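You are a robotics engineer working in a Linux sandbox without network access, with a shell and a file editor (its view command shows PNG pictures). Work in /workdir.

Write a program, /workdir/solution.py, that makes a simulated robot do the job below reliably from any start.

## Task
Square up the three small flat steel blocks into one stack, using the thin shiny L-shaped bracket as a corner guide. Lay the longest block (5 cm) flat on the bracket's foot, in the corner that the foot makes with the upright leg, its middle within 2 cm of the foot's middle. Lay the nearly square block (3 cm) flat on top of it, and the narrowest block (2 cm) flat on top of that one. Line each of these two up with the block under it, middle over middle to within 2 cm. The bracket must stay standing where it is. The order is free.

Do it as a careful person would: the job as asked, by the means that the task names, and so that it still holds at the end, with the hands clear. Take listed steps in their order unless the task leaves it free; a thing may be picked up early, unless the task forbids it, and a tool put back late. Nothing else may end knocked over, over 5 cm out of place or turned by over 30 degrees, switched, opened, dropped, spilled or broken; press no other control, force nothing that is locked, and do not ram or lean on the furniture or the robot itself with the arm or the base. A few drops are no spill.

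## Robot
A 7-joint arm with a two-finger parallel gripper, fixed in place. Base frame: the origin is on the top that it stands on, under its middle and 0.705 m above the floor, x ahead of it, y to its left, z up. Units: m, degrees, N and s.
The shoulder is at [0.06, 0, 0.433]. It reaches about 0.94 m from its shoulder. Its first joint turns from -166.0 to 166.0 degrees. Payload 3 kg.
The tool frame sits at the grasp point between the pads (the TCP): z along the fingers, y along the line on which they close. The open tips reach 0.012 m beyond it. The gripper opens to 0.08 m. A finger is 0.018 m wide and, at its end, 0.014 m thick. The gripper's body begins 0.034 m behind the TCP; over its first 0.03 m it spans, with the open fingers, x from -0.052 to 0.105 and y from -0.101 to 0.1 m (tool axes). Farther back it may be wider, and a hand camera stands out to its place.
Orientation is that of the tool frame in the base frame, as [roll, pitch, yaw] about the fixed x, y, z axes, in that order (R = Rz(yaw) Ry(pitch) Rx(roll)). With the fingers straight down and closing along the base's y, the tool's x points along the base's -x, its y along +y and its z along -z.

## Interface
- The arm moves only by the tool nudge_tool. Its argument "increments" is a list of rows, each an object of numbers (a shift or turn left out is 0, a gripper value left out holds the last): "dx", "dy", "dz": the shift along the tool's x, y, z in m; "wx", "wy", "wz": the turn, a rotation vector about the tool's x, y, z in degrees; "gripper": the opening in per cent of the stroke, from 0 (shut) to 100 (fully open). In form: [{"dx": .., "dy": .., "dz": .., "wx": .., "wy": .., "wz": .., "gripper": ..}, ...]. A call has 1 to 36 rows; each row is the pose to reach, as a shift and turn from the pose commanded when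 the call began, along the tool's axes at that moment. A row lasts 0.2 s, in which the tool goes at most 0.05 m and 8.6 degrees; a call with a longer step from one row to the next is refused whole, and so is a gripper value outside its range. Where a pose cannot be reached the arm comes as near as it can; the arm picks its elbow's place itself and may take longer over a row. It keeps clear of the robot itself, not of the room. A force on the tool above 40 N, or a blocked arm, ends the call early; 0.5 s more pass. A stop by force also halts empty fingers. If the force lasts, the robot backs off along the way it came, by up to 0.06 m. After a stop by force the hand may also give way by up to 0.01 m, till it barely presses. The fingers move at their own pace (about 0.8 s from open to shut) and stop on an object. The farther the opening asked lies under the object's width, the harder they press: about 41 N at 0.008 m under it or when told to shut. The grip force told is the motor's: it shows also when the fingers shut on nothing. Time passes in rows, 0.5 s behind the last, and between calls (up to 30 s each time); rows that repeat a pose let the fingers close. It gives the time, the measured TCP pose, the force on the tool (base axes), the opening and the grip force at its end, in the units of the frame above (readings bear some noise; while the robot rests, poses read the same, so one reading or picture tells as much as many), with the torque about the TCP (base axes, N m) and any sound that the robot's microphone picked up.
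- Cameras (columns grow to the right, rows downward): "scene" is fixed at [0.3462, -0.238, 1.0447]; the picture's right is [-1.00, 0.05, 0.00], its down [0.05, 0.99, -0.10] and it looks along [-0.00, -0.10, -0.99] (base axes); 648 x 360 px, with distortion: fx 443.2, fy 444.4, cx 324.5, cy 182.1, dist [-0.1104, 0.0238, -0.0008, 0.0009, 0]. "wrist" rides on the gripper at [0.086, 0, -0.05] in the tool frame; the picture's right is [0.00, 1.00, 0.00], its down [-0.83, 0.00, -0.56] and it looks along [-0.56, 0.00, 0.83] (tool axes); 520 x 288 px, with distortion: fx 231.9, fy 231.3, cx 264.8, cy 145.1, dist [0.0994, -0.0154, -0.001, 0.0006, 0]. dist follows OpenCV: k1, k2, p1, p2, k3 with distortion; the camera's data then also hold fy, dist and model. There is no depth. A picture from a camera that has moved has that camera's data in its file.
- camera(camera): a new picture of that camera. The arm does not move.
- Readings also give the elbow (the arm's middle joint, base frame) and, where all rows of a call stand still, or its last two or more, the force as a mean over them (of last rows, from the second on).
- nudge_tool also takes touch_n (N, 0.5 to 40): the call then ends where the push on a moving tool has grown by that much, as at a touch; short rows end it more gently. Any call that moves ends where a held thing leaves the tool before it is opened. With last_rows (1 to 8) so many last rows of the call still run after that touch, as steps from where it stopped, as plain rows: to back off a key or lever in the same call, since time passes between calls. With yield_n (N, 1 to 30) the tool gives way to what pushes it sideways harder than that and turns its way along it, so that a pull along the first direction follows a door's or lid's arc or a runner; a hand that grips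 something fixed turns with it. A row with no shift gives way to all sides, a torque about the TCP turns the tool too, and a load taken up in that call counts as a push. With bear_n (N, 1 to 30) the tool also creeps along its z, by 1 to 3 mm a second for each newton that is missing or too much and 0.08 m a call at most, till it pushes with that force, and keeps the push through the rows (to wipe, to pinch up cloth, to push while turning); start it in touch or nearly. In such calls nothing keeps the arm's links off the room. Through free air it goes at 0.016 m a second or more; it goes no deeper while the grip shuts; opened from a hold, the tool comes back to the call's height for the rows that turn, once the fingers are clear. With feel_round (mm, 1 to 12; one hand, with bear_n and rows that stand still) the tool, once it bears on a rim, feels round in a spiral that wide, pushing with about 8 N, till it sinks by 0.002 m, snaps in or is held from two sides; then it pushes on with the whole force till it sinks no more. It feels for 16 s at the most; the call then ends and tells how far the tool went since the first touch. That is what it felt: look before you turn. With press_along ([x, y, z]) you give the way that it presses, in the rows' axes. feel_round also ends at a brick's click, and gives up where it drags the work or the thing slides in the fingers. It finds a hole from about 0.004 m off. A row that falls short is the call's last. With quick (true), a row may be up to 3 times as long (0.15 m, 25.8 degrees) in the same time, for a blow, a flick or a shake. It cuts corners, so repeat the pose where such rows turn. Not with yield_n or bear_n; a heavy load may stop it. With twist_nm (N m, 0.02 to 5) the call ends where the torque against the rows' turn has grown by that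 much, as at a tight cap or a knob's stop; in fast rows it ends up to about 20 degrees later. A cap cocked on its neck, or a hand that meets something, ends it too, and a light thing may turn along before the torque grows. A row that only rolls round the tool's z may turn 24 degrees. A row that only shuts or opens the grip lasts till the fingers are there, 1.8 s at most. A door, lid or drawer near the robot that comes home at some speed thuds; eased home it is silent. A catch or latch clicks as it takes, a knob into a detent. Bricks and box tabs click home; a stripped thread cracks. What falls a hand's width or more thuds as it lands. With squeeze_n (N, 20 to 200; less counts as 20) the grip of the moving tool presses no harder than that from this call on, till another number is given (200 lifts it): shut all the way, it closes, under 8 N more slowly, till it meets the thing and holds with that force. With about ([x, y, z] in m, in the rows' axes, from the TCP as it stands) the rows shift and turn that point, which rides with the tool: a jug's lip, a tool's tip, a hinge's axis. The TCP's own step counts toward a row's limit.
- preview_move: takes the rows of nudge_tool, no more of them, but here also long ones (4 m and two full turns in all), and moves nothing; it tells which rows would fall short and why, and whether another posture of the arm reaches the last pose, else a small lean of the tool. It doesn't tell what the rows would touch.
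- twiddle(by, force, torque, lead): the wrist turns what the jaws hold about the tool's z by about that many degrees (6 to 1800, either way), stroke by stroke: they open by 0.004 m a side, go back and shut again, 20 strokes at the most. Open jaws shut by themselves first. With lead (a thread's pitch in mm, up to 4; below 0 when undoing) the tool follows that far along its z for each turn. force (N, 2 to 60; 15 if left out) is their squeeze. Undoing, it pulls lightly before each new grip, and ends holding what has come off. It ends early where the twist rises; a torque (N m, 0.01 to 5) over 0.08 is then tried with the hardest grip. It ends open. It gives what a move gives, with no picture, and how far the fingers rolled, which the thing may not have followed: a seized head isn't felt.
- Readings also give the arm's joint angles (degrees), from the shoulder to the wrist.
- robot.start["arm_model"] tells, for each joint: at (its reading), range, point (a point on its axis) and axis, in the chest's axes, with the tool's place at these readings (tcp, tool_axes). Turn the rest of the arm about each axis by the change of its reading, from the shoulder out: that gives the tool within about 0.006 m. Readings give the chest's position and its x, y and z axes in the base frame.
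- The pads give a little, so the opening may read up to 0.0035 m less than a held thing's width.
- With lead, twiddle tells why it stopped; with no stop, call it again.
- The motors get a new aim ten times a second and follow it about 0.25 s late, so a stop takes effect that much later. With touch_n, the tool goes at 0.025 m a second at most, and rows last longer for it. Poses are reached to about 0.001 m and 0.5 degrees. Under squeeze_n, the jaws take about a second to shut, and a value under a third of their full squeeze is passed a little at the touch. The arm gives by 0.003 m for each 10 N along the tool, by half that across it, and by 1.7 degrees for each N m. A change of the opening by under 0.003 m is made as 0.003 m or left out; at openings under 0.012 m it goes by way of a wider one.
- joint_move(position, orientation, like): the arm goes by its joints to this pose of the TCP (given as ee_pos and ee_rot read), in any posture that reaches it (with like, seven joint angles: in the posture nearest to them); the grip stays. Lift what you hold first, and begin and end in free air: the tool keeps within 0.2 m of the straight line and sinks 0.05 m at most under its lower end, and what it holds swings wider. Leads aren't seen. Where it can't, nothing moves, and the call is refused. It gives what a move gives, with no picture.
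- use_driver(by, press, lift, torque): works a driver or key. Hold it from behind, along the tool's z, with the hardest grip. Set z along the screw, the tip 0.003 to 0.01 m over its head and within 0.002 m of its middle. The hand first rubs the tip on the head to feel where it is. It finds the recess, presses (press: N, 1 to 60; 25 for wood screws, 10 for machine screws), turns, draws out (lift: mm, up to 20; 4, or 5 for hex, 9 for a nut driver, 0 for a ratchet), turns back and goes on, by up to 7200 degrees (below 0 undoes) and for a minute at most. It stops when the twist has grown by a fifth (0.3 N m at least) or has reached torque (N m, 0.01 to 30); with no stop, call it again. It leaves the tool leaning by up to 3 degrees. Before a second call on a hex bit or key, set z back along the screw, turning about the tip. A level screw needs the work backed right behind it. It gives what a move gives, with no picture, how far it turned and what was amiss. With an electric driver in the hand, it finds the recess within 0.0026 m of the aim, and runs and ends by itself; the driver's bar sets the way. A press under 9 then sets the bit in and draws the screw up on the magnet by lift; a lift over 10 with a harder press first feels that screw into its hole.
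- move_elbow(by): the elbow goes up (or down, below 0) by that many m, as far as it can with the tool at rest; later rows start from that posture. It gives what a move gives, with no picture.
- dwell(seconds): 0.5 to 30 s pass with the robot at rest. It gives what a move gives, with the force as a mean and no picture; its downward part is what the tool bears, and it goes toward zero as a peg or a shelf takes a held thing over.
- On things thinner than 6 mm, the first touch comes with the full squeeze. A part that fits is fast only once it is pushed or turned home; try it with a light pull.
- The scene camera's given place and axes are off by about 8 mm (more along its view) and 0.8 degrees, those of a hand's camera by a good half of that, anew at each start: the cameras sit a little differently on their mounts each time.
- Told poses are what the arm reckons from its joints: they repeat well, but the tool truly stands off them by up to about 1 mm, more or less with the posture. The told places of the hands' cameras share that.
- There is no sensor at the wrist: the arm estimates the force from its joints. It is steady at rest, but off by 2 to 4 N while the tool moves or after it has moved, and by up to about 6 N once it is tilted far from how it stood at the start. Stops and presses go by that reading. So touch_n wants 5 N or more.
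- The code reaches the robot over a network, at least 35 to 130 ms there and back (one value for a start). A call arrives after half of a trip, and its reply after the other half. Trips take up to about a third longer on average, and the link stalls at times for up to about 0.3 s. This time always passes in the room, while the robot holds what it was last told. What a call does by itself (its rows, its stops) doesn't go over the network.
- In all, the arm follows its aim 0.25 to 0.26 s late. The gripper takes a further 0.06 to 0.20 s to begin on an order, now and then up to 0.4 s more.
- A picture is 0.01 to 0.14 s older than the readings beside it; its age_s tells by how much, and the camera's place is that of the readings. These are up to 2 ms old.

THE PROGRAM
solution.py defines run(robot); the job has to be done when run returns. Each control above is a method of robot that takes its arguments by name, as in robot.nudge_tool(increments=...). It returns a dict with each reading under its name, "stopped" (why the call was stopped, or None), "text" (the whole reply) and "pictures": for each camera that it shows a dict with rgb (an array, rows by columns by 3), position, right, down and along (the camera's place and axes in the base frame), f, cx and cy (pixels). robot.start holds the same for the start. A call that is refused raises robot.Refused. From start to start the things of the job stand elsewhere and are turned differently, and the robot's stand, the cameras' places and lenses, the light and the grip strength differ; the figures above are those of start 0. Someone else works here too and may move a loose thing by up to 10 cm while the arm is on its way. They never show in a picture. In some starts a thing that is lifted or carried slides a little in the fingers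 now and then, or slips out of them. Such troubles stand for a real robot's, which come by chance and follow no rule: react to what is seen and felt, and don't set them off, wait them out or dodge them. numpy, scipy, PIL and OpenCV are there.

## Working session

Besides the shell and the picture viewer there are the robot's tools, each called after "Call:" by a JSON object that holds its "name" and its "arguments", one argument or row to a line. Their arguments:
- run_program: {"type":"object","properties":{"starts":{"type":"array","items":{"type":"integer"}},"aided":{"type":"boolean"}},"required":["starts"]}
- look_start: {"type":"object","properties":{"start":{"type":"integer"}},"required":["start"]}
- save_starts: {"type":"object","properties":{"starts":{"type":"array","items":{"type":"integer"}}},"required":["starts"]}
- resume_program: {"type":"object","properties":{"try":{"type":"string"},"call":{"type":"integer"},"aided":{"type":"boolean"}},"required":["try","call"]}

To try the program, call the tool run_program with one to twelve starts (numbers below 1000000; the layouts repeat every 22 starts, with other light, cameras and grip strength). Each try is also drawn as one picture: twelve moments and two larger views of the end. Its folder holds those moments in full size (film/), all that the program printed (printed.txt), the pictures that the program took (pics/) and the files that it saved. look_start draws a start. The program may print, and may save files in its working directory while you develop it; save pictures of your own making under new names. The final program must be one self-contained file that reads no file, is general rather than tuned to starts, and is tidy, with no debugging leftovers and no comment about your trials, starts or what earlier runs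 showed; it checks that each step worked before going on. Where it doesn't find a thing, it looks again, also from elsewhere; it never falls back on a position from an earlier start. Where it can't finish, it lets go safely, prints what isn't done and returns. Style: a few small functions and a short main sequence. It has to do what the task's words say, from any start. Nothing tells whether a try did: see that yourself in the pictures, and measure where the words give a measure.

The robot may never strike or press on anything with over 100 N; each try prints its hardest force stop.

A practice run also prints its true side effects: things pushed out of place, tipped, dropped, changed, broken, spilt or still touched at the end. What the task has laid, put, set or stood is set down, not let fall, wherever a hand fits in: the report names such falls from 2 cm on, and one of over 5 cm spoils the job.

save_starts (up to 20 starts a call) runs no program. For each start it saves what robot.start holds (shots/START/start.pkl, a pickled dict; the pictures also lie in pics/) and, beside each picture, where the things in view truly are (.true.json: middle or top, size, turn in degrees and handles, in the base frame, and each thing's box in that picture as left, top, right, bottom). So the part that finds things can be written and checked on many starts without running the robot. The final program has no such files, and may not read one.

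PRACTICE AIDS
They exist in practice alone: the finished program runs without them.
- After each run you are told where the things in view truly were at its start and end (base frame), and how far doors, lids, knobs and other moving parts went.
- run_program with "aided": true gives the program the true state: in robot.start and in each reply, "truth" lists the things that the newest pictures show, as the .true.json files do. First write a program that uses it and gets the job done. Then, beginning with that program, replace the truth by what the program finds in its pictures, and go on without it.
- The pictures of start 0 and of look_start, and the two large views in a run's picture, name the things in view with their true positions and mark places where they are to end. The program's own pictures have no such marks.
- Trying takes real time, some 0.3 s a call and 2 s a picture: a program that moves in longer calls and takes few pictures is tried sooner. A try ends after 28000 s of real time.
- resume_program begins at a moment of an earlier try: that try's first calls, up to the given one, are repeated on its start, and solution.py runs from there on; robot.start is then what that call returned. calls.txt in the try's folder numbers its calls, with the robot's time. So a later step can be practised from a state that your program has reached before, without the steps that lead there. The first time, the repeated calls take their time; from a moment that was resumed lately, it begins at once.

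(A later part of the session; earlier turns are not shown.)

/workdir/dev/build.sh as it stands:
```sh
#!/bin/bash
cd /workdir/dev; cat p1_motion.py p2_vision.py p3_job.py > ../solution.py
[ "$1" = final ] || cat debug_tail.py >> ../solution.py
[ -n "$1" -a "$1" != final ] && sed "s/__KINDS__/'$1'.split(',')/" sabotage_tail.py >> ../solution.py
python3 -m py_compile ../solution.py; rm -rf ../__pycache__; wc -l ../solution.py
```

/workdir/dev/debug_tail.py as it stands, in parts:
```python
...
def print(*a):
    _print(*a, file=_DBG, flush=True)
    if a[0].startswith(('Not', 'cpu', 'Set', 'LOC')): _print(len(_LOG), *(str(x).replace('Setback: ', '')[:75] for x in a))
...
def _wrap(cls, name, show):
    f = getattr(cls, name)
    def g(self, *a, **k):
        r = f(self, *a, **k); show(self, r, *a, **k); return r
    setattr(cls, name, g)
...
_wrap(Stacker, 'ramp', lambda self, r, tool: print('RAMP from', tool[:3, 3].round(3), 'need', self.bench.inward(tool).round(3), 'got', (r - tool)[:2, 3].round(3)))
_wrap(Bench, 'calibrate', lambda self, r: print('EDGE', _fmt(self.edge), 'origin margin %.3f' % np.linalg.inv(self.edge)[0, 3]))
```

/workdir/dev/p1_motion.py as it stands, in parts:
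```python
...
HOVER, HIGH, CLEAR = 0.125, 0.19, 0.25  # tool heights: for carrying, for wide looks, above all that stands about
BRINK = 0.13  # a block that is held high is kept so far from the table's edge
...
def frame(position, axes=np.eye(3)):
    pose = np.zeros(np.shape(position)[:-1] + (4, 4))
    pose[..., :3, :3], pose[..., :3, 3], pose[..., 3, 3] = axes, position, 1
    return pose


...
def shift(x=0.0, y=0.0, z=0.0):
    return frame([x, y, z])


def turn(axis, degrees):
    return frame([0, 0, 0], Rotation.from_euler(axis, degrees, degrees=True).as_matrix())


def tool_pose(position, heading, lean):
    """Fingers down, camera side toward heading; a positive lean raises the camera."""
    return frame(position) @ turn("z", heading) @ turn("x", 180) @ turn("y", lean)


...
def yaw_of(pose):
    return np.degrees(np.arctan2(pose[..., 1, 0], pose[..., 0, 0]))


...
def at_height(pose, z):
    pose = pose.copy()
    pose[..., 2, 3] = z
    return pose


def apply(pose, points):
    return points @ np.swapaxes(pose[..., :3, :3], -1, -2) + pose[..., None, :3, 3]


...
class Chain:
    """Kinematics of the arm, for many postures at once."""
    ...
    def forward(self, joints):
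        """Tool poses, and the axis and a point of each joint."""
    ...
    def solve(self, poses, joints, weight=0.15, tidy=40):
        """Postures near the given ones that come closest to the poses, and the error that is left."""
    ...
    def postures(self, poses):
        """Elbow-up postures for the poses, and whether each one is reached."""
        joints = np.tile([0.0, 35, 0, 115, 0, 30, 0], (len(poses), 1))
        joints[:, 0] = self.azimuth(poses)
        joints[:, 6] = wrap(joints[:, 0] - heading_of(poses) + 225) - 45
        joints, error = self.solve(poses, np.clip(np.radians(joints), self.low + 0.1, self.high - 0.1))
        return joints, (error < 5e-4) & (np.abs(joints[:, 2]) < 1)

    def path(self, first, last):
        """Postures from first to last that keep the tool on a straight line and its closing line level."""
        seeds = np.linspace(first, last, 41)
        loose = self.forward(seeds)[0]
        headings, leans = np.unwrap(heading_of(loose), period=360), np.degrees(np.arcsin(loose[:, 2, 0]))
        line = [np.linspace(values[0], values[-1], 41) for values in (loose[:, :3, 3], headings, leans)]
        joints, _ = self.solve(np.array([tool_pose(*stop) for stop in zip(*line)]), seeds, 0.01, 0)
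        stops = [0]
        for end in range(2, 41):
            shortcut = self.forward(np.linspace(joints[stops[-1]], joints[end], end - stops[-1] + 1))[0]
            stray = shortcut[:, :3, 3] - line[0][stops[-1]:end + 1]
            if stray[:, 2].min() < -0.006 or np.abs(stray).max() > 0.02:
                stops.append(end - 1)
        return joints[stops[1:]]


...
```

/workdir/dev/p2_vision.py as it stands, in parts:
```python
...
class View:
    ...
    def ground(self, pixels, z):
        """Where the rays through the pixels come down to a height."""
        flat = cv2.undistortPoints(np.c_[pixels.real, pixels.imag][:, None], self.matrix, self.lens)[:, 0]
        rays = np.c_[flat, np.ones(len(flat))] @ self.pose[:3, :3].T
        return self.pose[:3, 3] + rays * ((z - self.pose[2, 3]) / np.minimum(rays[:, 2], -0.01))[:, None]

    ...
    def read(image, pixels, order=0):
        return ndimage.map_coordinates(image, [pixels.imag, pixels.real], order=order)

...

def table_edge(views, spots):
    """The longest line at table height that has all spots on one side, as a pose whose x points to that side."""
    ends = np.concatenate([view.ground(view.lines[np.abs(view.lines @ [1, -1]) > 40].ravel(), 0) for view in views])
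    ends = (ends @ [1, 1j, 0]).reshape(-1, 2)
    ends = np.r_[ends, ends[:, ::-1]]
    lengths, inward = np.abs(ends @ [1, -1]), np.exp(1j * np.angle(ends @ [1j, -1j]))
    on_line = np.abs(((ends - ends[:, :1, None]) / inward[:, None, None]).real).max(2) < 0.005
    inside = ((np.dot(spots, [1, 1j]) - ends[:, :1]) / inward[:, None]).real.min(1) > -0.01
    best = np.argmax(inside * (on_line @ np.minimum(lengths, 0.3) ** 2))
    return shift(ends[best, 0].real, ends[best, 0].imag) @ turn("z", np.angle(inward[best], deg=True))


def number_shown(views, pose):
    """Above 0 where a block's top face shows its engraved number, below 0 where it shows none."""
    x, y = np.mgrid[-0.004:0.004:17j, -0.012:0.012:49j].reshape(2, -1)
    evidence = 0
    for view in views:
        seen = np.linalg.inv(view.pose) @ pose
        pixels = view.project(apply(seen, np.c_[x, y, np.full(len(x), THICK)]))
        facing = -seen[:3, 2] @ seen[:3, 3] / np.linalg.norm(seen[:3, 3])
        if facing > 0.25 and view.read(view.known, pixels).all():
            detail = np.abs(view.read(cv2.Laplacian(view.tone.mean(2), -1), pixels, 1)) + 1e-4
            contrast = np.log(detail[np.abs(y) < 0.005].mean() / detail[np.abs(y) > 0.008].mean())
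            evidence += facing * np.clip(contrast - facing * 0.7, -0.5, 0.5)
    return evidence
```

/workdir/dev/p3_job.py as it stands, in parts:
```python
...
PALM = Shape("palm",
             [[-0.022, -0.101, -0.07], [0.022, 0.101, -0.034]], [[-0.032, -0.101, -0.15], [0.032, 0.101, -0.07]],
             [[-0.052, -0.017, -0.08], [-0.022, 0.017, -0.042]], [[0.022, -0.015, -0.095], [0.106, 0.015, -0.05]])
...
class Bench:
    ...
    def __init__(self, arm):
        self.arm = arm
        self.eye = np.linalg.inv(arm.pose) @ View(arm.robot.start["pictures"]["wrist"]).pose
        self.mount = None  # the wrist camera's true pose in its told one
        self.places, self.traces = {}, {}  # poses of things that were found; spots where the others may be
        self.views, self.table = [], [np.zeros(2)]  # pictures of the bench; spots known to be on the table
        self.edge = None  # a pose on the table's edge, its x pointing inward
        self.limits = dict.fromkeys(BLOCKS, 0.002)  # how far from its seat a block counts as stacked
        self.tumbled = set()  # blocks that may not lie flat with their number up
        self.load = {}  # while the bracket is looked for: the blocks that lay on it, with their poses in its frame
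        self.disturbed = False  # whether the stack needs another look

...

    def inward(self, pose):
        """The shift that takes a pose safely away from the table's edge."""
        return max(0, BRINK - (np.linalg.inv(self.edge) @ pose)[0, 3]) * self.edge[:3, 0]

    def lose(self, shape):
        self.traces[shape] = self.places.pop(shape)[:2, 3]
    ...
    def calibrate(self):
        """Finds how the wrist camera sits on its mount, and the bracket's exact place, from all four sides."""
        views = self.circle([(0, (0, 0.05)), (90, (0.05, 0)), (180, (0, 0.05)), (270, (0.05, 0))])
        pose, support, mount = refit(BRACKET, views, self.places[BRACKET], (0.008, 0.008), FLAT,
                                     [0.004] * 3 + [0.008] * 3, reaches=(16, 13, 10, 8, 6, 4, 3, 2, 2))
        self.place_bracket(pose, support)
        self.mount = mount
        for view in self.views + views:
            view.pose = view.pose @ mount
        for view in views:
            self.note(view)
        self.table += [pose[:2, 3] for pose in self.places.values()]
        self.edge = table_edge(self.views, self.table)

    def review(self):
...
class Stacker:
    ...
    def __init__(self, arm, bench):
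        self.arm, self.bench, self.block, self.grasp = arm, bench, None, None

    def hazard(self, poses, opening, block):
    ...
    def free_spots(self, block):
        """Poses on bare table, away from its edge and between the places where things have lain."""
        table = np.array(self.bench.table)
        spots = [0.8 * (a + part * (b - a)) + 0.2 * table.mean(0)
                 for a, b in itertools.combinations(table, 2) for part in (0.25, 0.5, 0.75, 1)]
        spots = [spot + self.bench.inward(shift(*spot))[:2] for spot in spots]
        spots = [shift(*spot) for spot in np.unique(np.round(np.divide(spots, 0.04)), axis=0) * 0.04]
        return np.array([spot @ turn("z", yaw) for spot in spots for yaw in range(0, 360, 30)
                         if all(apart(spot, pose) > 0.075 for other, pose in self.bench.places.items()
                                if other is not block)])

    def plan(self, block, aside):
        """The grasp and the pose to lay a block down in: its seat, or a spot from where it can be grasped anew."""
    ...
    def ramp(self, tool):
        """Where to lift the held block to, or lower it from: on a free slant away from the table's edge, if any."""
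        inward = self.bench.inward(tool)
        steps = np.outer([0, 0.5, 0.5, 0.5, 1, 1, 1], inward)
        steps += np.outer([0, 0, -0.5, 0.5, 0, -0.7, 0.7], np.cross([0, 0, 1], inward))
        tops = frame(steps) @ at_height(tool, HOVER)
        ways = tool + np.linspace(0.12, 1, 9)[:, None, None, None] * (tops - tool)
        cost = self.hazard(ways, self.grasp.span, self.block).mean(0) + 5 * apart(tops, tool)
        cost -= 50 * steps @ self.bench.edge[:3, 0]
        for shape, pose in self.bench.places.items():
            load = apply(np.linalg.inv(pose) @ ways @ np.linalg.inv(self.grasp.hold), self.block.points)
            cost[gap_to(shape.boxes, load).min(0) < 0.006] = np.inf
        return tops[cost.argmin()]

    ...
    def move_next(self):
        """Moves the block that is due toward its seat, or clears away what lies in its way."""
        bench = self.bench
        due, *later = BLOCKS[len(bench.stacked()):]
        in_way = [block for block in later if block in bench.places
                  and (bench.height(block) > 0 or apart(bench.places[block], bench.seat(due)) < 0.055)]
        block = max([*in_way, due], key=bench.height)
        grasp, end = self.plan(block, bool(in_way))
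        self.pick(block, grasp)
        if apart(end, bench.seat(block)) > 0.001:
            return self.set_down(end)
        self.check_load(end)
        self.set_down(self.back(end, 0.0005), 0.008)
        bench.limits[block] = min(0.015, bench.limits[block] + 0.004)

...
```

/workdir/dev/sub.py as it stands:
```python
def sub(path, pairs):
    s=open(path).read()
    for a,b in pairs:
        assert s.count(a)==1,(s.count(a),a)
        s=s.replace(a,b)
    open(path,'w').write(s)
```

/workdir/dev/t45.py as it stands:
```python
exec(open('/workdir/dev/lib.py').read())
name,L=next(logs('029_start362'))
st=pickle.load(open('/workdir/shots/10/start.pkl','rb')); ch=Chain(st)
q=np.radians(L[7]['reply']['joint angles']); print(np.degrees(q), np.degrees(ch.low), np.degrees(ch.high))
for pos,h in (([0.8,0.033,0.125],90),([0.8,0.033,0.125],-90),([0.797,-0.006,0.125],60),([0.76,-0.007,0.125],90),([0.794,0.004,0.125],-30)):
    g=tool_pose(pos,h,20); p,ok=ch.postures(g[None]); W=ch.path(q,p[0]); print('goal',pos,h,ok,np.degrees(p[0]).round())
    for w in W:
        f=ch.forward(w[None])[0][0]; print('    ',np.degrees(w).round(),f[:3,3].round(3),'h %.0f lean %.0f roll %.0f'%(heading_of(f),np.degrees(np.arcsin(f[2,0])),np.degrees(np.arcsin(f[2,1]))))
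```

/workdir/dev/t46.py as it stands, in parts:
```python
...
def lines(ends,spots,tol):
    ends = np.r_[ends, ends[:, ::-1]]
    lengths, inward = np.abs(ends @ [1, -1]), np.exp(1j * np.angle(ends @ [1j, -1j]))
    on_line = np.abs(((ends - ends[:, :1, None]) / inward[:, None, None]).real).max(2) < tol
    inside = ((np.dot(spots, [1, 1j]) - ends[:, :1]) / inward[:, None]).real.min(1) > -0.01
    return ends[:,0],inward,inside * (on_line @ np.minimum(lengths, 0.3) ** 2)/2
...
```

```bash
cd /workdir/dev; cat > e2.py <<'E'
from sub import sub
import re
s=open('p2_vision.py').read()
a=s.index('def table_edge'); b=s.index('def number_shown')
s=s[:a]+'''def borders(views, spots):
    """Long lines at table height, such as its edge, the plainest first; as poses whose x points toward the spots."""
    ends = np.concatenate([view.ground(view.lines.ravel(), 0).reshape(-1, 2, 3)[np.abs(view.lines @ [1, -1]) > 40]
                           for view in views if len(view.lines)]) @ [1, 1j, 0]
    weights, found = np.minimum(np.abs(ends @ [1, -1]), 0.3) ** 2, []
    for a, b in [*ends, *ends[:, ::-1]]:
        inward = np.exp(1j * np.angle(1j * (a - b)))
        support = weights[np.abs(((ends - a) / inward).real).max(1) < 0.005].sum()
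        if support > 0.25 and ((np.dot(spots, [1, 1j]) - a) / inward).real.min() > -0.01:
            found.append((support, shift(a.real, a.imag) @ turn("z", np.angle(inward, deg=True))))
    return [pose for _, pose in sorted(found, key=lambda line: -line[0])]


'''+s[b:]
open('p2_vision.py','w').write(s)
sub('p3_job.py', [
('''        self.edge = None  # a pose on the table's edge, its x pointing inward
''',''),
('''    def inward(self, pose):
        """The shift that takes a pose safely away from the table's edge."""
        return max(0, BRINK - (np.linalg.inv(self.edge) @ pose)[0, 3]) * self.edge[:3, 0]

''',''),
('''        self.edge = table_edge(self.views, self.table)
''',''),
('''        self.arm, self.bench, self.block, self.grasp = arm, bench, None, None
''','''        self.arm, self.bench, self.block, self.grasp, self.borders = arm, bench, None, None, []

    def inward(self, pose):
        """The shift that takes a pose safely away from the table's edge."""
        for border in self.borders:
            if (lack := BRINK - (pose - border)[:3, 3] @ border[:3, 0]) > 0:
                return lack * border[:3, 0]
        return np.zeros(3)
'''),
('spot + self.bench.inward(','spot + self.inward('),
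('''        inward = self.bench.inward(tool)
        steps = np.outer([0, 0.5, 0.5, 0.5, 1, 1, 1], inward)
        steps += np.outer([0, 0, -0.5, 0.5, 0, -0.7, 0.7], np.cross([0, 0, 1], inward))
        tops = frame(steps) @ at_height(tool, HOVER)
''','''        inward = self.inward(tool)
        steps = np.array([(0, 0), (0.5, 0), (0.5, -0.5), (0.5, 0.5), (1, 0), (1, -0.7), (1, 0.7)])
        tops = frame(steps @ [inward, np.cross([0, 0, 1], inward)]) @ at_height(tool, HOVER)
'''),
('''        cost -= 50 * steps @ self.bench.edge[:3, 0]
''','''        cost -= 50 * np.linalg.norm(inward) * steps[:, 0]
'''),
('''        grasp, end = self.plan(block, bool(in_way))
''','''        self.borders = borders(bench.views, bench.table)
        grasp, end = self.plan(block, bool(in_way))
'''),
])
sub('p1_motion.py', [
('''        joints, _ = self.solve(np.array([tool_pose(*stop) for stop in zip(*line)]), seeds, 0.01, 0)
        stops = [0]
''','''        bent, stops = copy.deepcopy(self), [0]
        bent.low[3] = min(0.8, first[3], last[3])  # a stretched elbow leaves no slack at the stops
        joints, _ = bent.solve(np.array([tool_pose(*stop) for stop in zip(*line)]), seeds, 0.01, 0)
'''),
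])
s=open('debug_tail.py').read().replace('self.bench.inward','self.inward')
s=s[:s.index("_wrap(Bench, 'calibrate', lambda self, r: print('EDGE'")]+'''_wrap(Stacker, 'plan', lambda self, r, *a: print('EDGE', sorted({(round(yaw_of(b) / 5) * 5, round(float(np.linalg.inv(b)[0, 3]), 2)) for b in self.borders})))
'''
open('debug_tail.py','w').write(s)
E
python3 e2.py; ./build.sh; awk 'length>120' p?_*.py; python3 t45.py
cat > t47.py <<'E'
exec(open('/workdir/dev/lib.py').read())
# paths between random far poses: how low the hand gets
st=pickle.load(open('/workdir/shots/10/start.pkl','rb')); ch=Chain(st); rng=np.random.default_rng(0)
P=np.array([tool_pose([rng.uniform(0.7,0.9),rng.uniform(-.1,.1),HOVER],rng.uniform(-180,180),rng.choice([-20,0,10,20,30,40])) for _ in range(600)])
Q,ok=ch.postures(P); Q=Q[ok]; R=[]
for a,b in zip(Q[:240:2],Q[1:240:2]):
    W=np.r_[[a],ch.path(a,b),[b]]; F=ch.forward(np.concatenate([np.linspace(u,v,12) for u,v in zip(W,W[1:])]))[0]
    R.append((F[:,2,3].min(),apply(F,np.concatenate(PALM.corners))[...,2].min(),np.degrees(W[1:-1,3].min(initial=9)),len(W),-np.abs(F[:,2,1]).max()))
R=np.array(R); np.set_printoptions(precision=3); print(np.sort(R,0)[[0,1,2,5,60,-1]])
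E
python3 t47.py; cp p1_motion.py /tmp/p1.py; cp old/v3b/p1_motion.py p1_motion.py; python3 t47.py; cp /tmp/p1.py p1_motion.py
```

```text
1056 ../solution.py
[ -11.6   67.4   16.1   65.6  -10.5   30.4 -200.7] [-161.71  -96.71 -161.71    8.29 -161.71  -30.71 -206.71] [161.71  96.71 161.71 171.71 161.71 176.71 116.71]
goal [0.8, 0.033, 0.125] 90 [ True] [-8. 60.  9. 73. 15. 50. 77.]
     [   1.   64.   -0.   70.  -16.   29. -144.] [0.86 0.01 0.12] h -22 lean 20 roll -0
     [ 2. 72. -0. 46. -3. 69. -9.] [0.82 0.02 0.12] h -168 lean 8 roll -2
goal [0.8, 0.033, 0.125] -90 [ True] [ 13.  61.  -9.  70. -15.  53. -73.]
     [   1.   60.   -0.   77.  -17.   26. -144.] [0.84 0.01 0.12] h -20 lean 20 roll -0
     [ 12.  61.  -9.  71. -15.  52. -75.] [0.8  0.03 0.12] h -87 lean 20 roll 0
goal [0.797, -0.006, 0.125] 60 [ True] [-12.  55.  12.  84.  16.  34. 101.]
     [  -0.   64.    1.   70.  -15.   28. -149.] [0.86 0.   0.12] h -19 lean 20 roll -0
     [  8.  71.  -7.  51. -15.  57. -83.] [ 0.85 -0.    0.12] h -83 lean 20 roll -0
     [-2. 72.  3. 46. -1. 70.  7.] [ 0.82 -0.    0.12] h 172 lean 8 roll 1
goal [0.76, -0.007, 0.125] 90 [ True] [-12.  53.  10.  86.  17.  45.  72.]
     [   1.   62.   -1.   73.  -16.   28. -144.] [0.86 0.   0.12] h -22 lean 20 roll -0
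     [  8.  69.  -7.  55. -15.  60. -72.] [ 0.83 -0.    0.12] h -95 lean 20 roll -0
     [-2. 72.  3. 46.  0. 78.  9.] [ 0.79 -0.01  0.12] h 170 lean 16 roll 1
goal [0.794, 0.004, 0.125] -30 [ True] [  10.   53.  -10.   92.   -9.   19. -137.]
     [   1.   56.   -1.   85.  -10.   19. -160.] [0.82 0.   0.12] h -11 lean 20 roll -0
[[  0.118   0.117  33.602   2.     -0.353]
 [  0.119   0.118  45.837   2.     -0.309]
 [  0.119   0.119  45.837   2.     -0.26 ]
 [  0.119   0.12   45.837   2.     -0.242]
 [  0.119   0.135  86.476   3.     -0.049]
 [  0.125   0.159 515.662  12.     -0.   ]]
[[  0.118   0.117  26.439   2.     -0.353]
 [  0.119   0.118  27.186   2.     -0.309]
 [  0.119   0.118  27.427   2.     -0.26 ]
 [  0.119   0.12   35.365   2.     -0.241]
 [  0.119   0.135  86.476   3.     -0.049]
 [  0.125   0.159 515.662  12.     -0.   ]]
```

Call:
{"name": "run_program", "arguments": {
  "starts": [362,364,366,367,368,369,370,371,372,373,375,376],
  "aided": true
}}

```text
start 362: the program ran to its end; ended at 273 s after 142 calls; force stops 0; side effects: none; picture: runs/030_start362/film.png
truly, at the start (base frame, m): 50 mm gauge block middle [0.879, 0.004, 0.005], turned 111.0 degrees; angle bracket middle [0.735, 0.101, 0.03], turned 86.0 degrees; 30 mm gauge block middle [0.609, -0.084, 0.005], turned 158.0 degrees; 20 mm gauge block middle [0.511, 0.002, 0.005], turned -112.0 degrees; lens shutter middle [0.376, 0.307, 0.037], slid to 0.0 (shut 0.0, open 0.034); red scanner panel middle [0.251, 0.32, 0.05], turned 0.0 degrees; turntable plate middle [0.72, 0.33, 0.037], turned to 0.0 degrees (shut 0.0, open 360.0); scanning turntable middle [0.72, 0.315, 0.015], turned 0.0 degrees; scanner power key middle [0.211, 0.198, 0.07], slid to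 -0.0 (shut 0.0, open 0.002); turntable switch middle [0.786, 0.208, 0.039], slid to 0.0 (shut 0.0, open 0.018); bright steel bracket middle [0.55, 0.56, 0.02], turned 0.0 degrees; matting spray trigger middle [0.53, 0.699, 0.18], turned to -0.0 degrees (shut 0.0, open 20.0)
truly, at the end (base frame, m): 50 mm gauge block middle [0.735, 0.094, 0.007], turned -94.0 degrees; angle bracket middle [0.735, 0.097, 0.03], turned 86.0 degrees; 30 mm gauge block middle [0.734, 0.093, 0.016], turned -95.0 degrees; 20 mm gauge block middle [0.734, 0.09, 0.025], turned 86.0 degrees; turntable switch middle [0.786, 0.208, 0.039], slid to 0.0 (shut 0.0, open 0.018); turntable plate middle [0.72, 0.33, 0.037], turned to 0.0 degrees (shut 0.0, open 360.0); scanning turntable middle [0.72, 0.315, 0.015], turned 0.0 degrees; cast bearing flange middle [0.92, 0.36, 0.025], turned 0.0 degrees; microfibre cloth middle [1.127, 0.248, 0.003], its own corners [[1.027, 0.145, 0.003], [1.224, 0.146, 0.003], [1.224, 0.344, 0.003], [1.027, 0.343, 0.004]], 100% lying open; lab beaker middle [0.8, 0.52, 0.048], turned 0.0 degrees
truly, parts that move: lens shutter slides from 0 (shut) to 34 (open) mm: 0 at the start, 0 to 0 on the way, 0 at the end; turntable plate turns from 0 (shut) to 360 (open) degrees: 0 at the start, 0 to 0 on the way, 0 at the end; scanner power key slides from 0 (shut) to 2 (open) mm: -0 at the start, -0 to -0 on the way, -0 at the end; turntable switch slides from 0 (shut) to 18 (open) mm: 0 at the start, 0 to 0 on the way, 0 at the end; matting spray trigger turns from 0 (shut) to 20 (open) degrees: -0 at the start, -0 to -0 on the way, -0 at the end
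37 cpu 17.96909723

start 364: the program ran to its end; ended at 205 s after 111 calls; force stops 0; side effects: none; picture: runs/030_start364/film.png
truly, at the start (base frame, m): 50 mm gauge block middle [0.707, -0.02, 0.005], turned -129.0 degrees; angle bracket middle [0.597, 0.112, 0.03], turned 96.0 degrees; 30 mm gauge block middle [0.457, -0.067, 0.005], turned 47.0 degrees; 20 mm gauge block middle [0.631, -0.044, 0.005], turned -98.0 degrees
truly, at the end (base frame, m): 50 mm gauge block middle [0.598, 0.108, 0.007], turned 97.0 degrees; angle bracket middle [0.597, 0.11, 0.03], turned 97.0 degrees; 30 mm gauge block middle [0.598, 0.105, 0.016], turned 97.0 degrees; 20 mm gauge block middle [0.597, 0.104, 0.025], turned 97.0 degrees; turntable plate middle [0.77, 0.33, 0.037], turned to 0.0 degrees (shut 0.0, open 360.0); scanning turntable middle [0.77, 0.315, 0.015], turned 0.0 degrees; lens shutter middle [0.426, 0.307, 0.037], slid to 0.0 (shut 0.0, open 0.034); primed door hinge half middle [0.96, 0.22, 0.029], turned 20.0 degrees; red scanner panel middle [0.301, 0.32, 0.05], turned 0.0 degrees; scanner power key middle [0.261, 0.198, 0.07], slid to -0.0 (shut 0.0, open 0.002); scanner scan key middle [0.261, 0.238, 0.07], slid to -0.0 (shut 0.0, open 0.002); cast bearing flange middle [0.97, 0.36, 0.025], turned 0.0 degrees
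truly, parts that move: turntable switch slides from 0 (shut) to 18 (open) mm: 0 at the start, 0 to 0 on the way, 0 at the end; turntable plate turns from 0 (shut) to 360 (open) degrees: 0 at the start, 0 to 0 on the way, 0 at the end; lens shutter slides from 0 (shut) to 34 (open) mm: 0 at the start, 0 to 0 on the way, 0 at the end; scanner power key slides from 0 (shut) to 2 (open) mm: -0 at the start, -0 to -0 on the way, -0 at the end; scanner scan key slides from 0 (shut) to 2 (open) mm: -0 at the start, -0 to -0 on the way, -0 at the end
31 cpu 15.00686788

start 366: the program ran to its end; ended at 207 s after 125 calls; force stops 0; side effects: none; picture: runs/030_start366/film.png
truly, at the start (base frame, m): 50 mm gauge block middle [0.624, -0.112, 0.005], turned 162.0 degrees; angle bracket middle [0.708, -0.094, 0.03], turned 164.0 degrees; 30 mm gauge block middle [0.619, 0.041, 0.005], turned 18.0 degrees; 20 mm gauge block middle [0.378, -0.081, 0.005], turned -157.0 degrees
truly, at the end (base frame, m): 50 mm gauge block middle [0.711, -0.094, 0.007], turned -16.0 degrees; angle bracket middle [0.708, -0.094, 0.03], turned 164.0 degrees; 30 mm gauge block middle [0.711, -0.094, 0.016], turned -16.0 degrees; 20 mm gauge block middle [0.711, -0.094, 0.025], turned -17.0 degrees; scanning turntable middle [0.72, 0.315, 0.015], turned 0.0 degrees
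truly, parts that move: scanner power key slides from 0 (shut) to 2 (open) mm: -0 at the start, -0 to -0 on the way, -0 at the end; scanner scan key slides from 0 (shut) to 2 (open) mm: -0 at the start, -0 to -0 on the way, -0 at the end; lens shutter slides from 0 (shut) to 34 (open) mm: 0 at the start, 0 to 0 on the way, 0 at the end; turntable plate turns from 0 (shut) to 360 (open) degrees: 0 at the start, 0 to 0 on the way, 0 at the end; turntable switch slides from 0 (shut) to 18 (open) mm: 0 at the start, 0 to 0 on the way, 0 at the end; battery latch turns from 0 (shut) to 90 (open) degrees: 0 at the start, 0 to 0 on the way, 0 at the end
10 the 5 cm block is not where it was
34 cpu 16.339059023

start 367: the program ran to its end; ended at 213 s after 120 calls; force stops 0; side effects: none; picture: runs/030_start367/film.png
truly, at the start (base frame, m): 50 mm gauge block middle [0.892, 0.056, 0.005], turned -42.0 degrees; angle bracket middle [0.497, 0.091, 0.03], turned 20.0 degrees; 30 mm gauge block middle [0.633, -0.019, 0.005], turned -26.0 degrees; 20 mm gauge block middle [0.703, 0.026, 0.005], turned 84.0 degrees; lens shutter middle [0.376, 0.307, 0.037], slid to 0.0 (shut 0.0, open 0.034); red scanner panel middle [0.251, 0.32, 0.05], turned 0.0 degrees; scanner scan key middle [0.211, 0.238, 0.07], slid to -0.0 (shut 0.0, open 0.002); turntable plate middle [0.72, 0.33, 0.037], turned to 0.0 degrees (shut 0.0, open 360.0); scanner power key middle [0.211, 0.198, 0.07], slid to -0.0 (shut 0.0, open 0.002); scanning turntable middle [0.72, 0.315, 0.015], turned 0.0 degrees; bright steel bracket middle [0.55, 0.56, 0.02], turned 0.0 degrees; turntable switch middle [0.786, 0.208, 0.039], slid to 0.0 (shut 0.0, open 0.018); matting spray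 trigger middle [0.53, 0.699, 0.18], turned to -0.0 degrees (shut 0.0, open 20.0); calibration block middle [0.42, 0.67, 0.045], turned 8.0 degrees
truly, at the end (base frame, m): 50 mm gauge block middle [0.494, 0.09, 0.007], turned -160.0 degrees; angle bracket middle [0.495, 0.091, 0.03], turned 20.0 degrees; 30 mm gauge block middle [0.491, 0.09, 0.016], turned -160.0 degrees; 20 mm gauge block middle [0.493, 0.09, 0.025], turned -160.0 degrees; lens shutter middle [0.376, 0.307, 0.037], slid to 0.0 (shut 0.0, open 0.034); turntable switch middle [0.786, 0.208, 0.039], slid to 0.0 (shut 0.0, open 0.018); scanning turntable middle [0.72, 0.315, 0.015], turned 0.0 degrees; scanner power key middle [0.211, 0.198, 0.07], slid to -0.0 (shut 0.0, open 0.002); turntable plate middle [0.72, 0.33, 0.037], turned to 0.0 degrees (shut 0.0, open 360.0); scanner scan key middle [0.211, 0.238, 0.07], slid to -0.0 (shut 0.0, open 0.002); red scanner panel middle [0.251, 0.32, 0.05], turned 0.0 degrees; primed door hinge half middle [0.91, 0.22, 0.029], turned 20.0 degrees
truly, parts that move: lens shutter slides from 0 (shut) to 34 (open) mm: 0 at the start, 0 to 0 on the way, 0 at the end; scanner scan key slides from 0 (shut) to 2 (open) mm: -0 at the start, -0 to -0 on the way, -0 at the end; turntable plate turns from 0 (shut) to 360 (open) degrees: 0 at the start, 0 to 0 on the way, 0 at the end; scanner power key slides from 0 (shut) to 2 (open) mm: -0 at the start, -0 to -0 on the way, -0 at the end; turntable switch slides from 0 (shut) to 18 (open) mm: 0 at the start, 0 to 0 on the way, 0 at the end; matting spray trigger turns from 0 (shut) to 20 (open) degrees: -0 at the start, -0 to -0 on the way, -0 at the end
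31 cpu 16.539738144

start 368: the program ran to its end; ended at 212 s after 131 calls; force stops 0; side effects: none; picture: runs/030_start368/film.png
truly, at the start (base frame, m): 50 mm gauge block middle [0.532, -0.673, 0.005], turned 169.0 degrees; angle bracket middle [0.234, -0.303, 0.03], turned -178.0 degrees; 30 mm gauge block middle [0.258, -0.17, 0.005], turned -89.0 degrees; 20 mm gauge block middle [0.289, -0.442, 0.005], turned 6.0 degrees; turntable switch middle [0.632, -0.338, 0.039], slid to 0.0 (shut 0.0, open 0.018)
truly, at the end (base frame, m): 50 mm gauge block middle [0.237, -0.302, 0.007], turned -178.0 degrees; angle bracket middle [0.235, -0.303, 0.03], turned -178.0 degrees; 30 mm gauge block middle [0.237, -0.302, 0.016], turned -178.0 degrees; 20 mm gauge block middle [0.237, -0.303, 0.025], turned -177.0 degrees; lens shutter middle [0.412, 0.022, 0.037], slid to 0.0 (shut 0.0, open 0.034); red scanner panel middle [0.333, 0.12, 0.05], turned -45.0 degrees
truly, parts that move: turntable switch slides from 0 (shut) to 18 (open) mm: 0 at the start, 0 to 0 on the way, 0 at the end; lens shutter slides from 0 (shut) to 34 (open) mm: 0 at the start, 0 to 0 on the way, 0 at the end; turntable plate turns from 0 (shut) to 360 (open) degrees: 0 at the start, 0 to 0 on the way, 0 at the end
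32 cpu 15.326722419

start 369: the program ran to its end; ended at 769 s after 420 calls; force stops 0; side effects: none; picture: runs/030_start369/film.png
truly, at the start (base frame, m): 50 mm gauge block middle [0.886, 0.023, 0.005], turned -34.0 degrees; angle bracket middle [0.502, 0.025, 0.03], turned -96.0 degrees; 30 mm gauge block middle [0.317, 0.058, 0.005], turned -148.0 degrees; 20 mm gauge block middle [0.7, -0.099, 0.005], turned 76.0 degrees; turntable switch middle [0.786, 0.208, 0.039], slid to 0.0 (shut 0.0, open 0.018)
truly, at the end (base frame, m): 50 mm gauge block middle [0.502, 0.028, 0.007], turned 85.0 degrees; angle bracket middle [0.502, 0.025, 0.03], turned -95.0 degrees; 30 mm gauge block middle [0.503, 0.028, 0.016], turned -95.0 degrees; 20 mm gauge block middle [0.502, 0.029, 0.025], turned -95.0 degrees; scanner power key middle [0.211, 0.198, 0.07], slid to -0.0 (shut 0.0, open 0.002); lens shutter middle [0.376, 0.307, 0.037], slid to 0.0 (shut 0.0, open 0.034); scanner scan key middle [0.211, 0.238, 0.07], slid to -0.0 (shut 0.0, open 0.002); red scanner panel middle [0.251, 0.32, 0.05], turned 0.0 degrees; turntable switch middle [0.786, 0.208, 0.039], slid to 0.0 (shut 0.0, open 0.018); scanning turntable middle [0.72, 0.315, 0.015], turned 0.0 degrees; turntable plate middle [0.72, 0.33, 0.037], turned to 0.0 degrees (shut 0.0, open 360.0)
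truly, parts that move: turntable switch slides from 0 (shut) to 18 (open) mm: 0 at the start, 0 to 0 on the way, 0 at the end; turntable plate turns from 0 (shut) to 360 (open) degrees: 0 at the start, 0 to 0 on the way, 0 at the end; lens shutter slides from 0 (shut) to 34 (open) mm: 0 at the start, 0 to 0 on the way, 0 at the end; scanner power key slides from 0 (shut) to 2 (open) mm: -0 at the start, -0 to -0 on the way, -0 at the end; scanner scan key slides from 0 (shut) to 2 (open) mm: -0 at the start, -0 to -0 on the way, -0 at the end; battery latch turns from 0 (shut) to 90 (open) degrees: 0 at the start, 0 to 0 on the way, 0 at the end
11 the 5 cm block is not where it was
37 a block slipped out of the fingers
45 LOCATE 2 cm block [0.6971 -0.0605 0.0000] yaw 65.6 tilt 0 support 0.90
45 LOCATED up 1.00 [1.66, 0.0]
47 a block slipped out of the fingers
55 LOCATE 2 cm block [0.6798 -0.0444 0.0000] yaw 97.2 tilt 0 support 0.93
55 LOCATED up -1.00 [0.0, -1.58]
65 LOCATE 2 cm block [0.7205 -0.0047 0.0167] yaw -0.4 tilt 90 support 0.82
65 LOCATED up 0.01 [0.3, -0.31]
67 a block slipped out of the fingers
75 LOCATE 2 cm block [0.6937 -0.0257 0.0000] yaw -58.5 tilt 0 support 0.89
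75 LOCATED up -1.00 [0.0, -1.52]
85 LOCATE 2 cm block [0.7207 -0.0057 0.0166] yaw -1.9 tilt 89 support 0.81
85 LOCATED up 0.02 [0.31, -0.2]
95 LOCATE 2 cm block [0.7196 0.0007 0.0000] yaw 29.0 tilt 0 support 0.92
95 LOCATED up 1.00 [1.66, 0.0]
97 a block slipped out of the fingers
105 LOCATE 2 cm block [0.6964 0.0053 0.0000] yaw 48.2 tilt 0 support 0.92
105 LOCATED up 1.00 [1.66, 0.0]
112 cpu 52.582604907

start 370: the program ran to its end; ended at 259 s after 161 calls; force stops 0; side effects: none; picture: runs/030_start370/film.png
truly, at the start (base frame, m): 50 mm gauge block middle [0.882, -0.108, 0.005], turned 118.0 degrees; angle bracket middle [0.615, -0.042, 0.03], turned 154.0 degrees; 30 mm gauge block middle [0.296, -0.108, 0.005], turned -82.0 degrees; 20 mm gauge block middle [0.679, 0.018, 0.005], turned 6.0 degrees; turntable switch middle [0.786, 0.208, 0.039], slid to 0.0 (shut 0.0, open 0.018); lens shutter middle [0.376, 0.307, 0.037], slid to 0.0 (shut 0.0, open 0.034); turntable plate middle [0.72, 0.33, 0.037], turned to 0.0 degrees (shut 0.0, open 360.0); scanning turntable middle [0.72, 0.315, 0.015], turned 0.0 degrees; scanner power key middle [0.211, 0.198, 0.07], slid to -0.0 (shut 0.0, open 0.002); red scanner panel middle [0.251, 0.32, 0.05], turned 0.0 degrees; primed door hinge half middle [0.91, 0.22, 0.029], turned 20.0 degrees
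truly, at the end (base frame, m): 50 mm gauge block middle [0.618, -0.043, 0.007], turned 153.0 degrees; angle bracket middle [0.616, -0.042, 0.03], turned 153.0 degrees; 30 mm gauge block middle [0.619, -0.044, 0.016], turned 154.0 degrees; 20 mm gauge block middle [0.62, -0.044, 0.025], turned 153.0 degrees; turntable switch middle [0.786, 0.208, 0.039], slid to 0.0 (shut 0.0, open 0.018); scanning turntable middle [0.72, 0.315, 0.015], turned 0.0 degrees; turntable plate middle [0.72, 0.33, 0.037], turned to 0.0 degrees (shut 0.0, open 360.0); primed door hinge half middle [0.91, 0.22, 0.029], turned 20.0 degrees; lens shutter middle [0.376, 0.307, 0.037], slid to 0.0 (shut 0.0, open 0.034)
truly, parts that move: turntable switch slides from 0 (shut) to 18 (open) mm: 0 at the start, 0 to 0 on the way, 0 at the end; lens shutter slides from 0 (shut) to 34 (open) mm: 0 at the start, 0 to 0 on the way, 0 at the end; turntable plate turns from 0 (shut) to 360 (open) degrees: 0 at the start, 0 to 0 on the way, 0 at the end; scanner power key slides from 0 (shut) to 2 (open) mm: -0 at the start, -0 to -0 on the way, -0 at the end; battery latch turns from 0 (shut) to 90 (open) degrees: 0 at the start, 0 to 0 on the way, 0 at the end
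10 a move was refused: it found no way there; nothing moved
10 a move was refused: it found no way there; nothing moved
38 cpu 18.174583352000003

start 371: the program ran to its end; ended at 202 s after 121 calls; force stops 0; side effects: none; picture: runs/030_start371/film.png
truly, at the start (base frame, m): 50 mm gauge block middle [0.72, -0.077, 0.005], turned -66.0 degrees; angle bracket middle [0.813, 0.091, 0.03], turned -161.0 degrees; 30 mm gauge block middle [0.282, 0.041, 0.005], turned -18.0 degrees; 20 mm gauge block middle [0.355, -0.106, 0.005], turned 141.0 degrees
truly, at the end (base frame, m): 50 mm gauge block middle [0.817, 0.093, 0.007], turned 19.0 degrees; angle bracket middle [0.815, 0.091, 0.03], turned -161.0 degrees; 30 mm gauge block middle [0.818, 0.092, 0.016], turned -161.0 degrees; 20 mm gauge block middle [0.818, 0.093, 0.025], turned 19.0 degrees; turntable switch middle [0.786, 0.208, 0.039], slid to 0.0 (shut 0.0, open 0.018); primed door hinge half middle [0.91, 0.22, 0.029], turned 20.0 degrees; turntable plate middle [0.72, 0.33, 0.037], turned to 0.0 degrees (shut 0.0, open 360.0); scanning turntable middle [0.72, 0.315, 0.015], turned 0.0 degrees; cast bearing flange middle [0.92, 0.36, 0.025], turned 0.0 degrees; microfibre cloth middle [1.127, 0.248, 0.003], its own corners [[1.027, 0.145, 0.003], [1.224, 0.146, 0.003], [1.224, 0.344, 0.003], [1.027, 0.343, 0.004]], 100% lying open; lab beaker middle [0.8, 0.52, 0.048], turned 0.0 degrees; door latch housing middle [0.938, 0.498, 0.026], turned -15.0 degrees
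truly, parts that move: scanner power key slides from 0 (shut) to 2 (open) mm: -0 at the start, -0 to -0 on the way, -0 at the end; scanner scan key slides from 0 (shut) to 2 (open) mm: -0 at the start, -0 to -0 on the way, -0 at the end; lens shutter slides from 0 (shut) to 34 (open) mm: 0 at the start, 0 to 0 on the way, 0 at the end; turntable switch slides from 0 (shut) to 18 (open) mm: 0 at the start, 0 to 0 on the way, 0 at the end; turntable plate turns from 0 (shut) to 360 (open) degrees: 0 at the start, 0 to 0 on the way, 0 at the end
31 cpu 15.035208102

start 372: the program ran to its end; ended at 203 s after 123 calls; force stops 0; side effects: none; picture: runs/030_start372/film.png
truly, at the start (base frame, m): 50 mm gauge block middle [0.502, -0.565, 0.005], turned -158.0 degrees; angle bracket middle [0.364, -0.389, 0.03], turned -148.0 degrees; 30 mm gauge block middle [0.12, -0.223, 0.005], turned 5.0 degrees; 20 mm gauge block middle [0.418, -0.31, 0.005], turned 163.0 degrees; scanner power key middle [0.289, -0.009, 0.07], slid to -0.0 (shut 0.0, open 0.002)
truly, at the end (base frame, m): 50 mm gauge block middle [0.366, -0.388, 0.007], turned 31.0 degrees; angle bracket middle [0.364, -0.388, 0.03], turned -149.0 degrees; 30 mm gauge block middle [0.366, -0.388, 0.016], turned -149.0 degrees; 20 mm gauge block middle [0.367, -0.387, 0.025], turned 33.0 degrees; scanner power key middle [0.289, -0.009, 0.07], slid to -0.0 (shut 0.0, open 0.002); lens shutter middle [0.483, -0.049, 0.037], slid to 0.0 (shut 0.0, open 0.034); turntable switch middle [0.703, -0.408, 0.039], slid to 0.0 (shut 0.0, open 0.018); red scanner panel middle [0.403, 0.049, 0.05], turned -45.0 degrees; scanning turntable middle [0.732, -0.286, 0.015], turned -45.0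 degrees; turntable plate middle [0.743, -0.275, 0.037], turned to 0.0 degrees (shut 0.0, open 360.0)
truly, parts that move: scanner power key slides from 0 (shut) to 2 (open) mm: -0 at the start, -0 to -0 on the way, -0 at the end; turntable switch slides from 0 (shut) to 18 (open) mm: 0 at the start, 0 to 0 on the way, 0 at the end; lens shutter slides from 0 (shut) to 34 (open) mm: 0 at the start, 0 to 0 on the way, 0 at the end; turntable plate turns from 0 (shut) to 360 (open) degrees: 0 at the start, 0 to 0 on the way, 0 at the end; scanner scan key slides from 0 (shut) to 2 (open) mm: -0 at the start, -0 to -0 on the way, -0 at the end
32 cpu 15.646765709999999

start 373: the program ran to its end; ended at 264 s after 152 calls; force stops 0; side effects: none; picture: runs/030_start373/film.png
truly, at the start (base frame, m): 50 mm gauge block middle [0.768, -0.023, 0.005], turned -96.0 degrees; angle bracket middle [0.616, 0.006, 0.03], turned 18.0 degrees; 30 mm gauge block middle [0.607, 0.073, 0.005], turned -27.0 degrees; 20 mm gauge block middle [0.32, -0.066, 0.005], turned 0.0 degrees; turntable switch middle [0.786, 0.208, 0.039], slid to 0.0 (shut 0.0, open 0.018); lens shutter middle [0.376, 0.307, 0.037], slid to 0.0 (shut 0.0, open 0.034); turntable plate middle [0.72, 0.33, 0.037], turned to 0.0 degrees (shut 0.0, open 360.0); scanning turntable middle [0.72, 0.315, 0.015], turned 0.0 degrees; scanner power key middle [0.211, 0.198, 0.07], slid to -0.0 (shut 0.0, open 0.002); scanner scan key middle [0.211, 0.238, 0.07], slid to -0.0 (shut 0.0, open 0.002); red scanner panel middle [0.251, 0.32, 0.05], turned 0.0 degrees
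truly, at the end (base frame, m): 50 mm gauge block middle [0.614, 0.005, 0.007], turned 18.0 degrees; angle bracket middle [0.615, 0.006, 0.03], turned 18.0 degrees; 30 mm gauge block middle [0.612, 0.004, 0.016], turned -162.0 degrees; 20 mm gauge block middle [0.613, 0.005, 0.025], turned 18.0 degrees; turntable switch middle [0.786, 0.208, 0.039], slid to 0.0 (shut 0.0, open 0.018); scanning turntable middle [0.72, 0.315, 0.015], turned 0.0 degrees; turntable plate middle [0.72, 0.33, 0.037], turned to 0.0 degrees (shut 0.0, open 360.0); primed door hinge half middle [0.91, 0.22, 0.029], turned 20.0 degrees; lens shutter middle [0.376, 0.307, 0.037], slid to 0.0 (shut 0.0, open 0.034)
truly, parts that move: turntable switch slides from 0 (shut) to 18 (open) mm: 0 at the start, 0 to 0 on the way, 0 at the end; lens shutter slides from 0 (shut) to 34 (open) mm: 0 at the start, 0 to 0 on the way, 0 at the end; turntable plate turns from 0 (shut) to 360 (open) degrees: 0 at the start, 0 to 0 on the way, 0 at the end; scanner power key slides from 0 (shut) to 2 (open) mm: -0 at the start, -0 to -0 on the way, -0 at the end; scanner scan key slides from 0 (shut) to 2 (open) mm: -0 at the start, -0 to -0 on the way, -0 at the end; battery latch turns from 0 (shut) to 90 (open) degrees: 0 at the start, 0 to 0 on the way, 0 at the end
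25 the 3 cm block is not where it was
41 cpu 20.151337208

start 375: the program ran to its end; ended at 236 s after 137 calls; force stops 0; side effects: none; picture: runs/030_start375/film.png
truly, at the start (base frame, m): 50 mm gauge block middle [0.807, 0.007, 0.005], turned 62.0 degrees; angle bracket middle [0.735, -0.007, 0.03], turned 118.0 degrees; 30 mm gauge block middle [0.617, 0.078, 0.005], turned 134.0 degrees; 20 mm gauge block middle [0.467, -0.062, 0.005], turned -125.0 degrees
truly, at the end (base frame, m): 50 mm gauge block middle [0.735, -0.006, 0.007], turned 118.0 degrees; angle bracket middle [0.735, -0.007, 0.03], turned 118.0 degrees; 30 mm gauge block middle [0.737, -0.011, 0.016], turned -62.0 degrees; 20 mm gauge block middle [0.736, -0.009, 0.025], turned -63.0 degrees; turntable switch middle [0.786, 0.208, 0.039], slid to 0.0 (shut 0.0, open 0.018); primed door hinge half middle [0.91, 0.22, 0.029], turned 20.0 degrees; scanning turntable middle [0.72, 0.315, 0.015], turned 0.0 degrees; turntable plate middle [0.72, 0.33, 0.037], turned to 0.0 degrees (shut 0.0, open 360.0); cast bearing flange middle [0.92, 0.36, 0.025], turned 0.0 degrees
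truly, parts that move: scanner power key slides from 0 (shut) to 2 (open) mm: -0 at the start, -0 to -0 on the way, -0 at the end; scanner scan key slides from 0 (shut) to 2 (open) mm: -0 at the start, -0 to -0 on the way, -0 at the end; lens shutter slides from 0 (shut) to 34 (open) mm: 0 at the start, 0 to 0 on the way, 0 at the end; turntable switch slides from 0 (shut) to 18 (open) mm: 0 at the start, 0 to 0 on the way, 0 at the end; turntable plate turns from 0 (shut) to 360 (open) degrees: 0 at the start, 0 to 0 on the way, 0 at the end
9 a block slipped out of the fingers
13 LOCATE 5 cm block [0.7961 0.0081 0.0000] yaw 73.3 tilt 0 support 0.90
13 LOCATED up 1.00 [1.33, 0.0]
37 cpu 18.891590048

start 376: the program ran to its end; ended at 244 s after 143 calls; force stops 0; side effects: none; picture: runs/030_start376/film.png
truly, at the start (base frame, m): 50 mm gauge block middle [0.823, -0.013, 0.005], turned 30.0 degrees; angle bracket middle [0.53, -0.078, 0.03], turned 121.0 degrees; 30 mm gauge block middle [0.315, 0.074, 0.005], turned 121.0 degrees; 20 mm gauge block middle [0.714, -0.048, 0.005], turned 84.0 degrees; scanner power key middle [0.311, 0.198, 0.07], slid to -0.0 (shut 0.0, open 0.002); scanner scan key middle [0.311, 0.238, 0.07], slid to -0.0 (shut 0.0, open 0.002)
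truly, at the end (base frame, m): 50 mm gauge block middle [0.531, -0.078, 0.007], turned -59.0 degrees; angle bracket middle [0.53, -0.078, 0.03], turned 121.0 degrees; 30 mm gauge block middle [0.532, -0.08, 0.016], turned -59.0 degrees; 20 mm gauge block middle [0.533, -0.082, 0.025], turned -58.0 degrees; scanner power key middle [0.311, 0.198, 0.07], slid to -0.0 (shut 0.0, open 0.002); scanner scan key middle [0.311, 0.238, 0.07], slid to -0.0 (shut 0.0, open 0.002); lens shutter middle [0.476, 0.307, 0.037], slid to 0.0 (shut 0.0, open 0.034); red scanner panel middle [0.351, 0.32, 0.05], turned 0.0 degrees; turntable switch middle [0.886, 0.208, 0.039], slid to 0.0 (shut 0.0, open 0.018)
truly, parts that move: scanner power key slides from 0 (shut) to 2 (open) mm: -0 at the start, -0 to -0 on the way, -0 at the end; scanner scan key slides from 0 (shut) to 2 (open) mm: -0 at the start, -0 to -0 on the way, -0 at the end; turntable switch slides from 0 (shut) to 18 (open) mm: 0 at the start, 0 to 0 on the way, 0 at the end; turntable plate turns from 0 (shut) to 360 (open) degrees: 0 at the start, 0 to 0 on the way, 0 at the end; battery latch turns from 0 (shut) to 90 (open) degrees: 0 at the start, 0 to 0 on the way, 0 at the end; lens shutter slides from 0 (shut) to 34 (open) mm: 0 at the start, 0 to 0 on the way, 0 at the end
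10 the 5 cm block is not where it was
34 cpu 16.961535591
```

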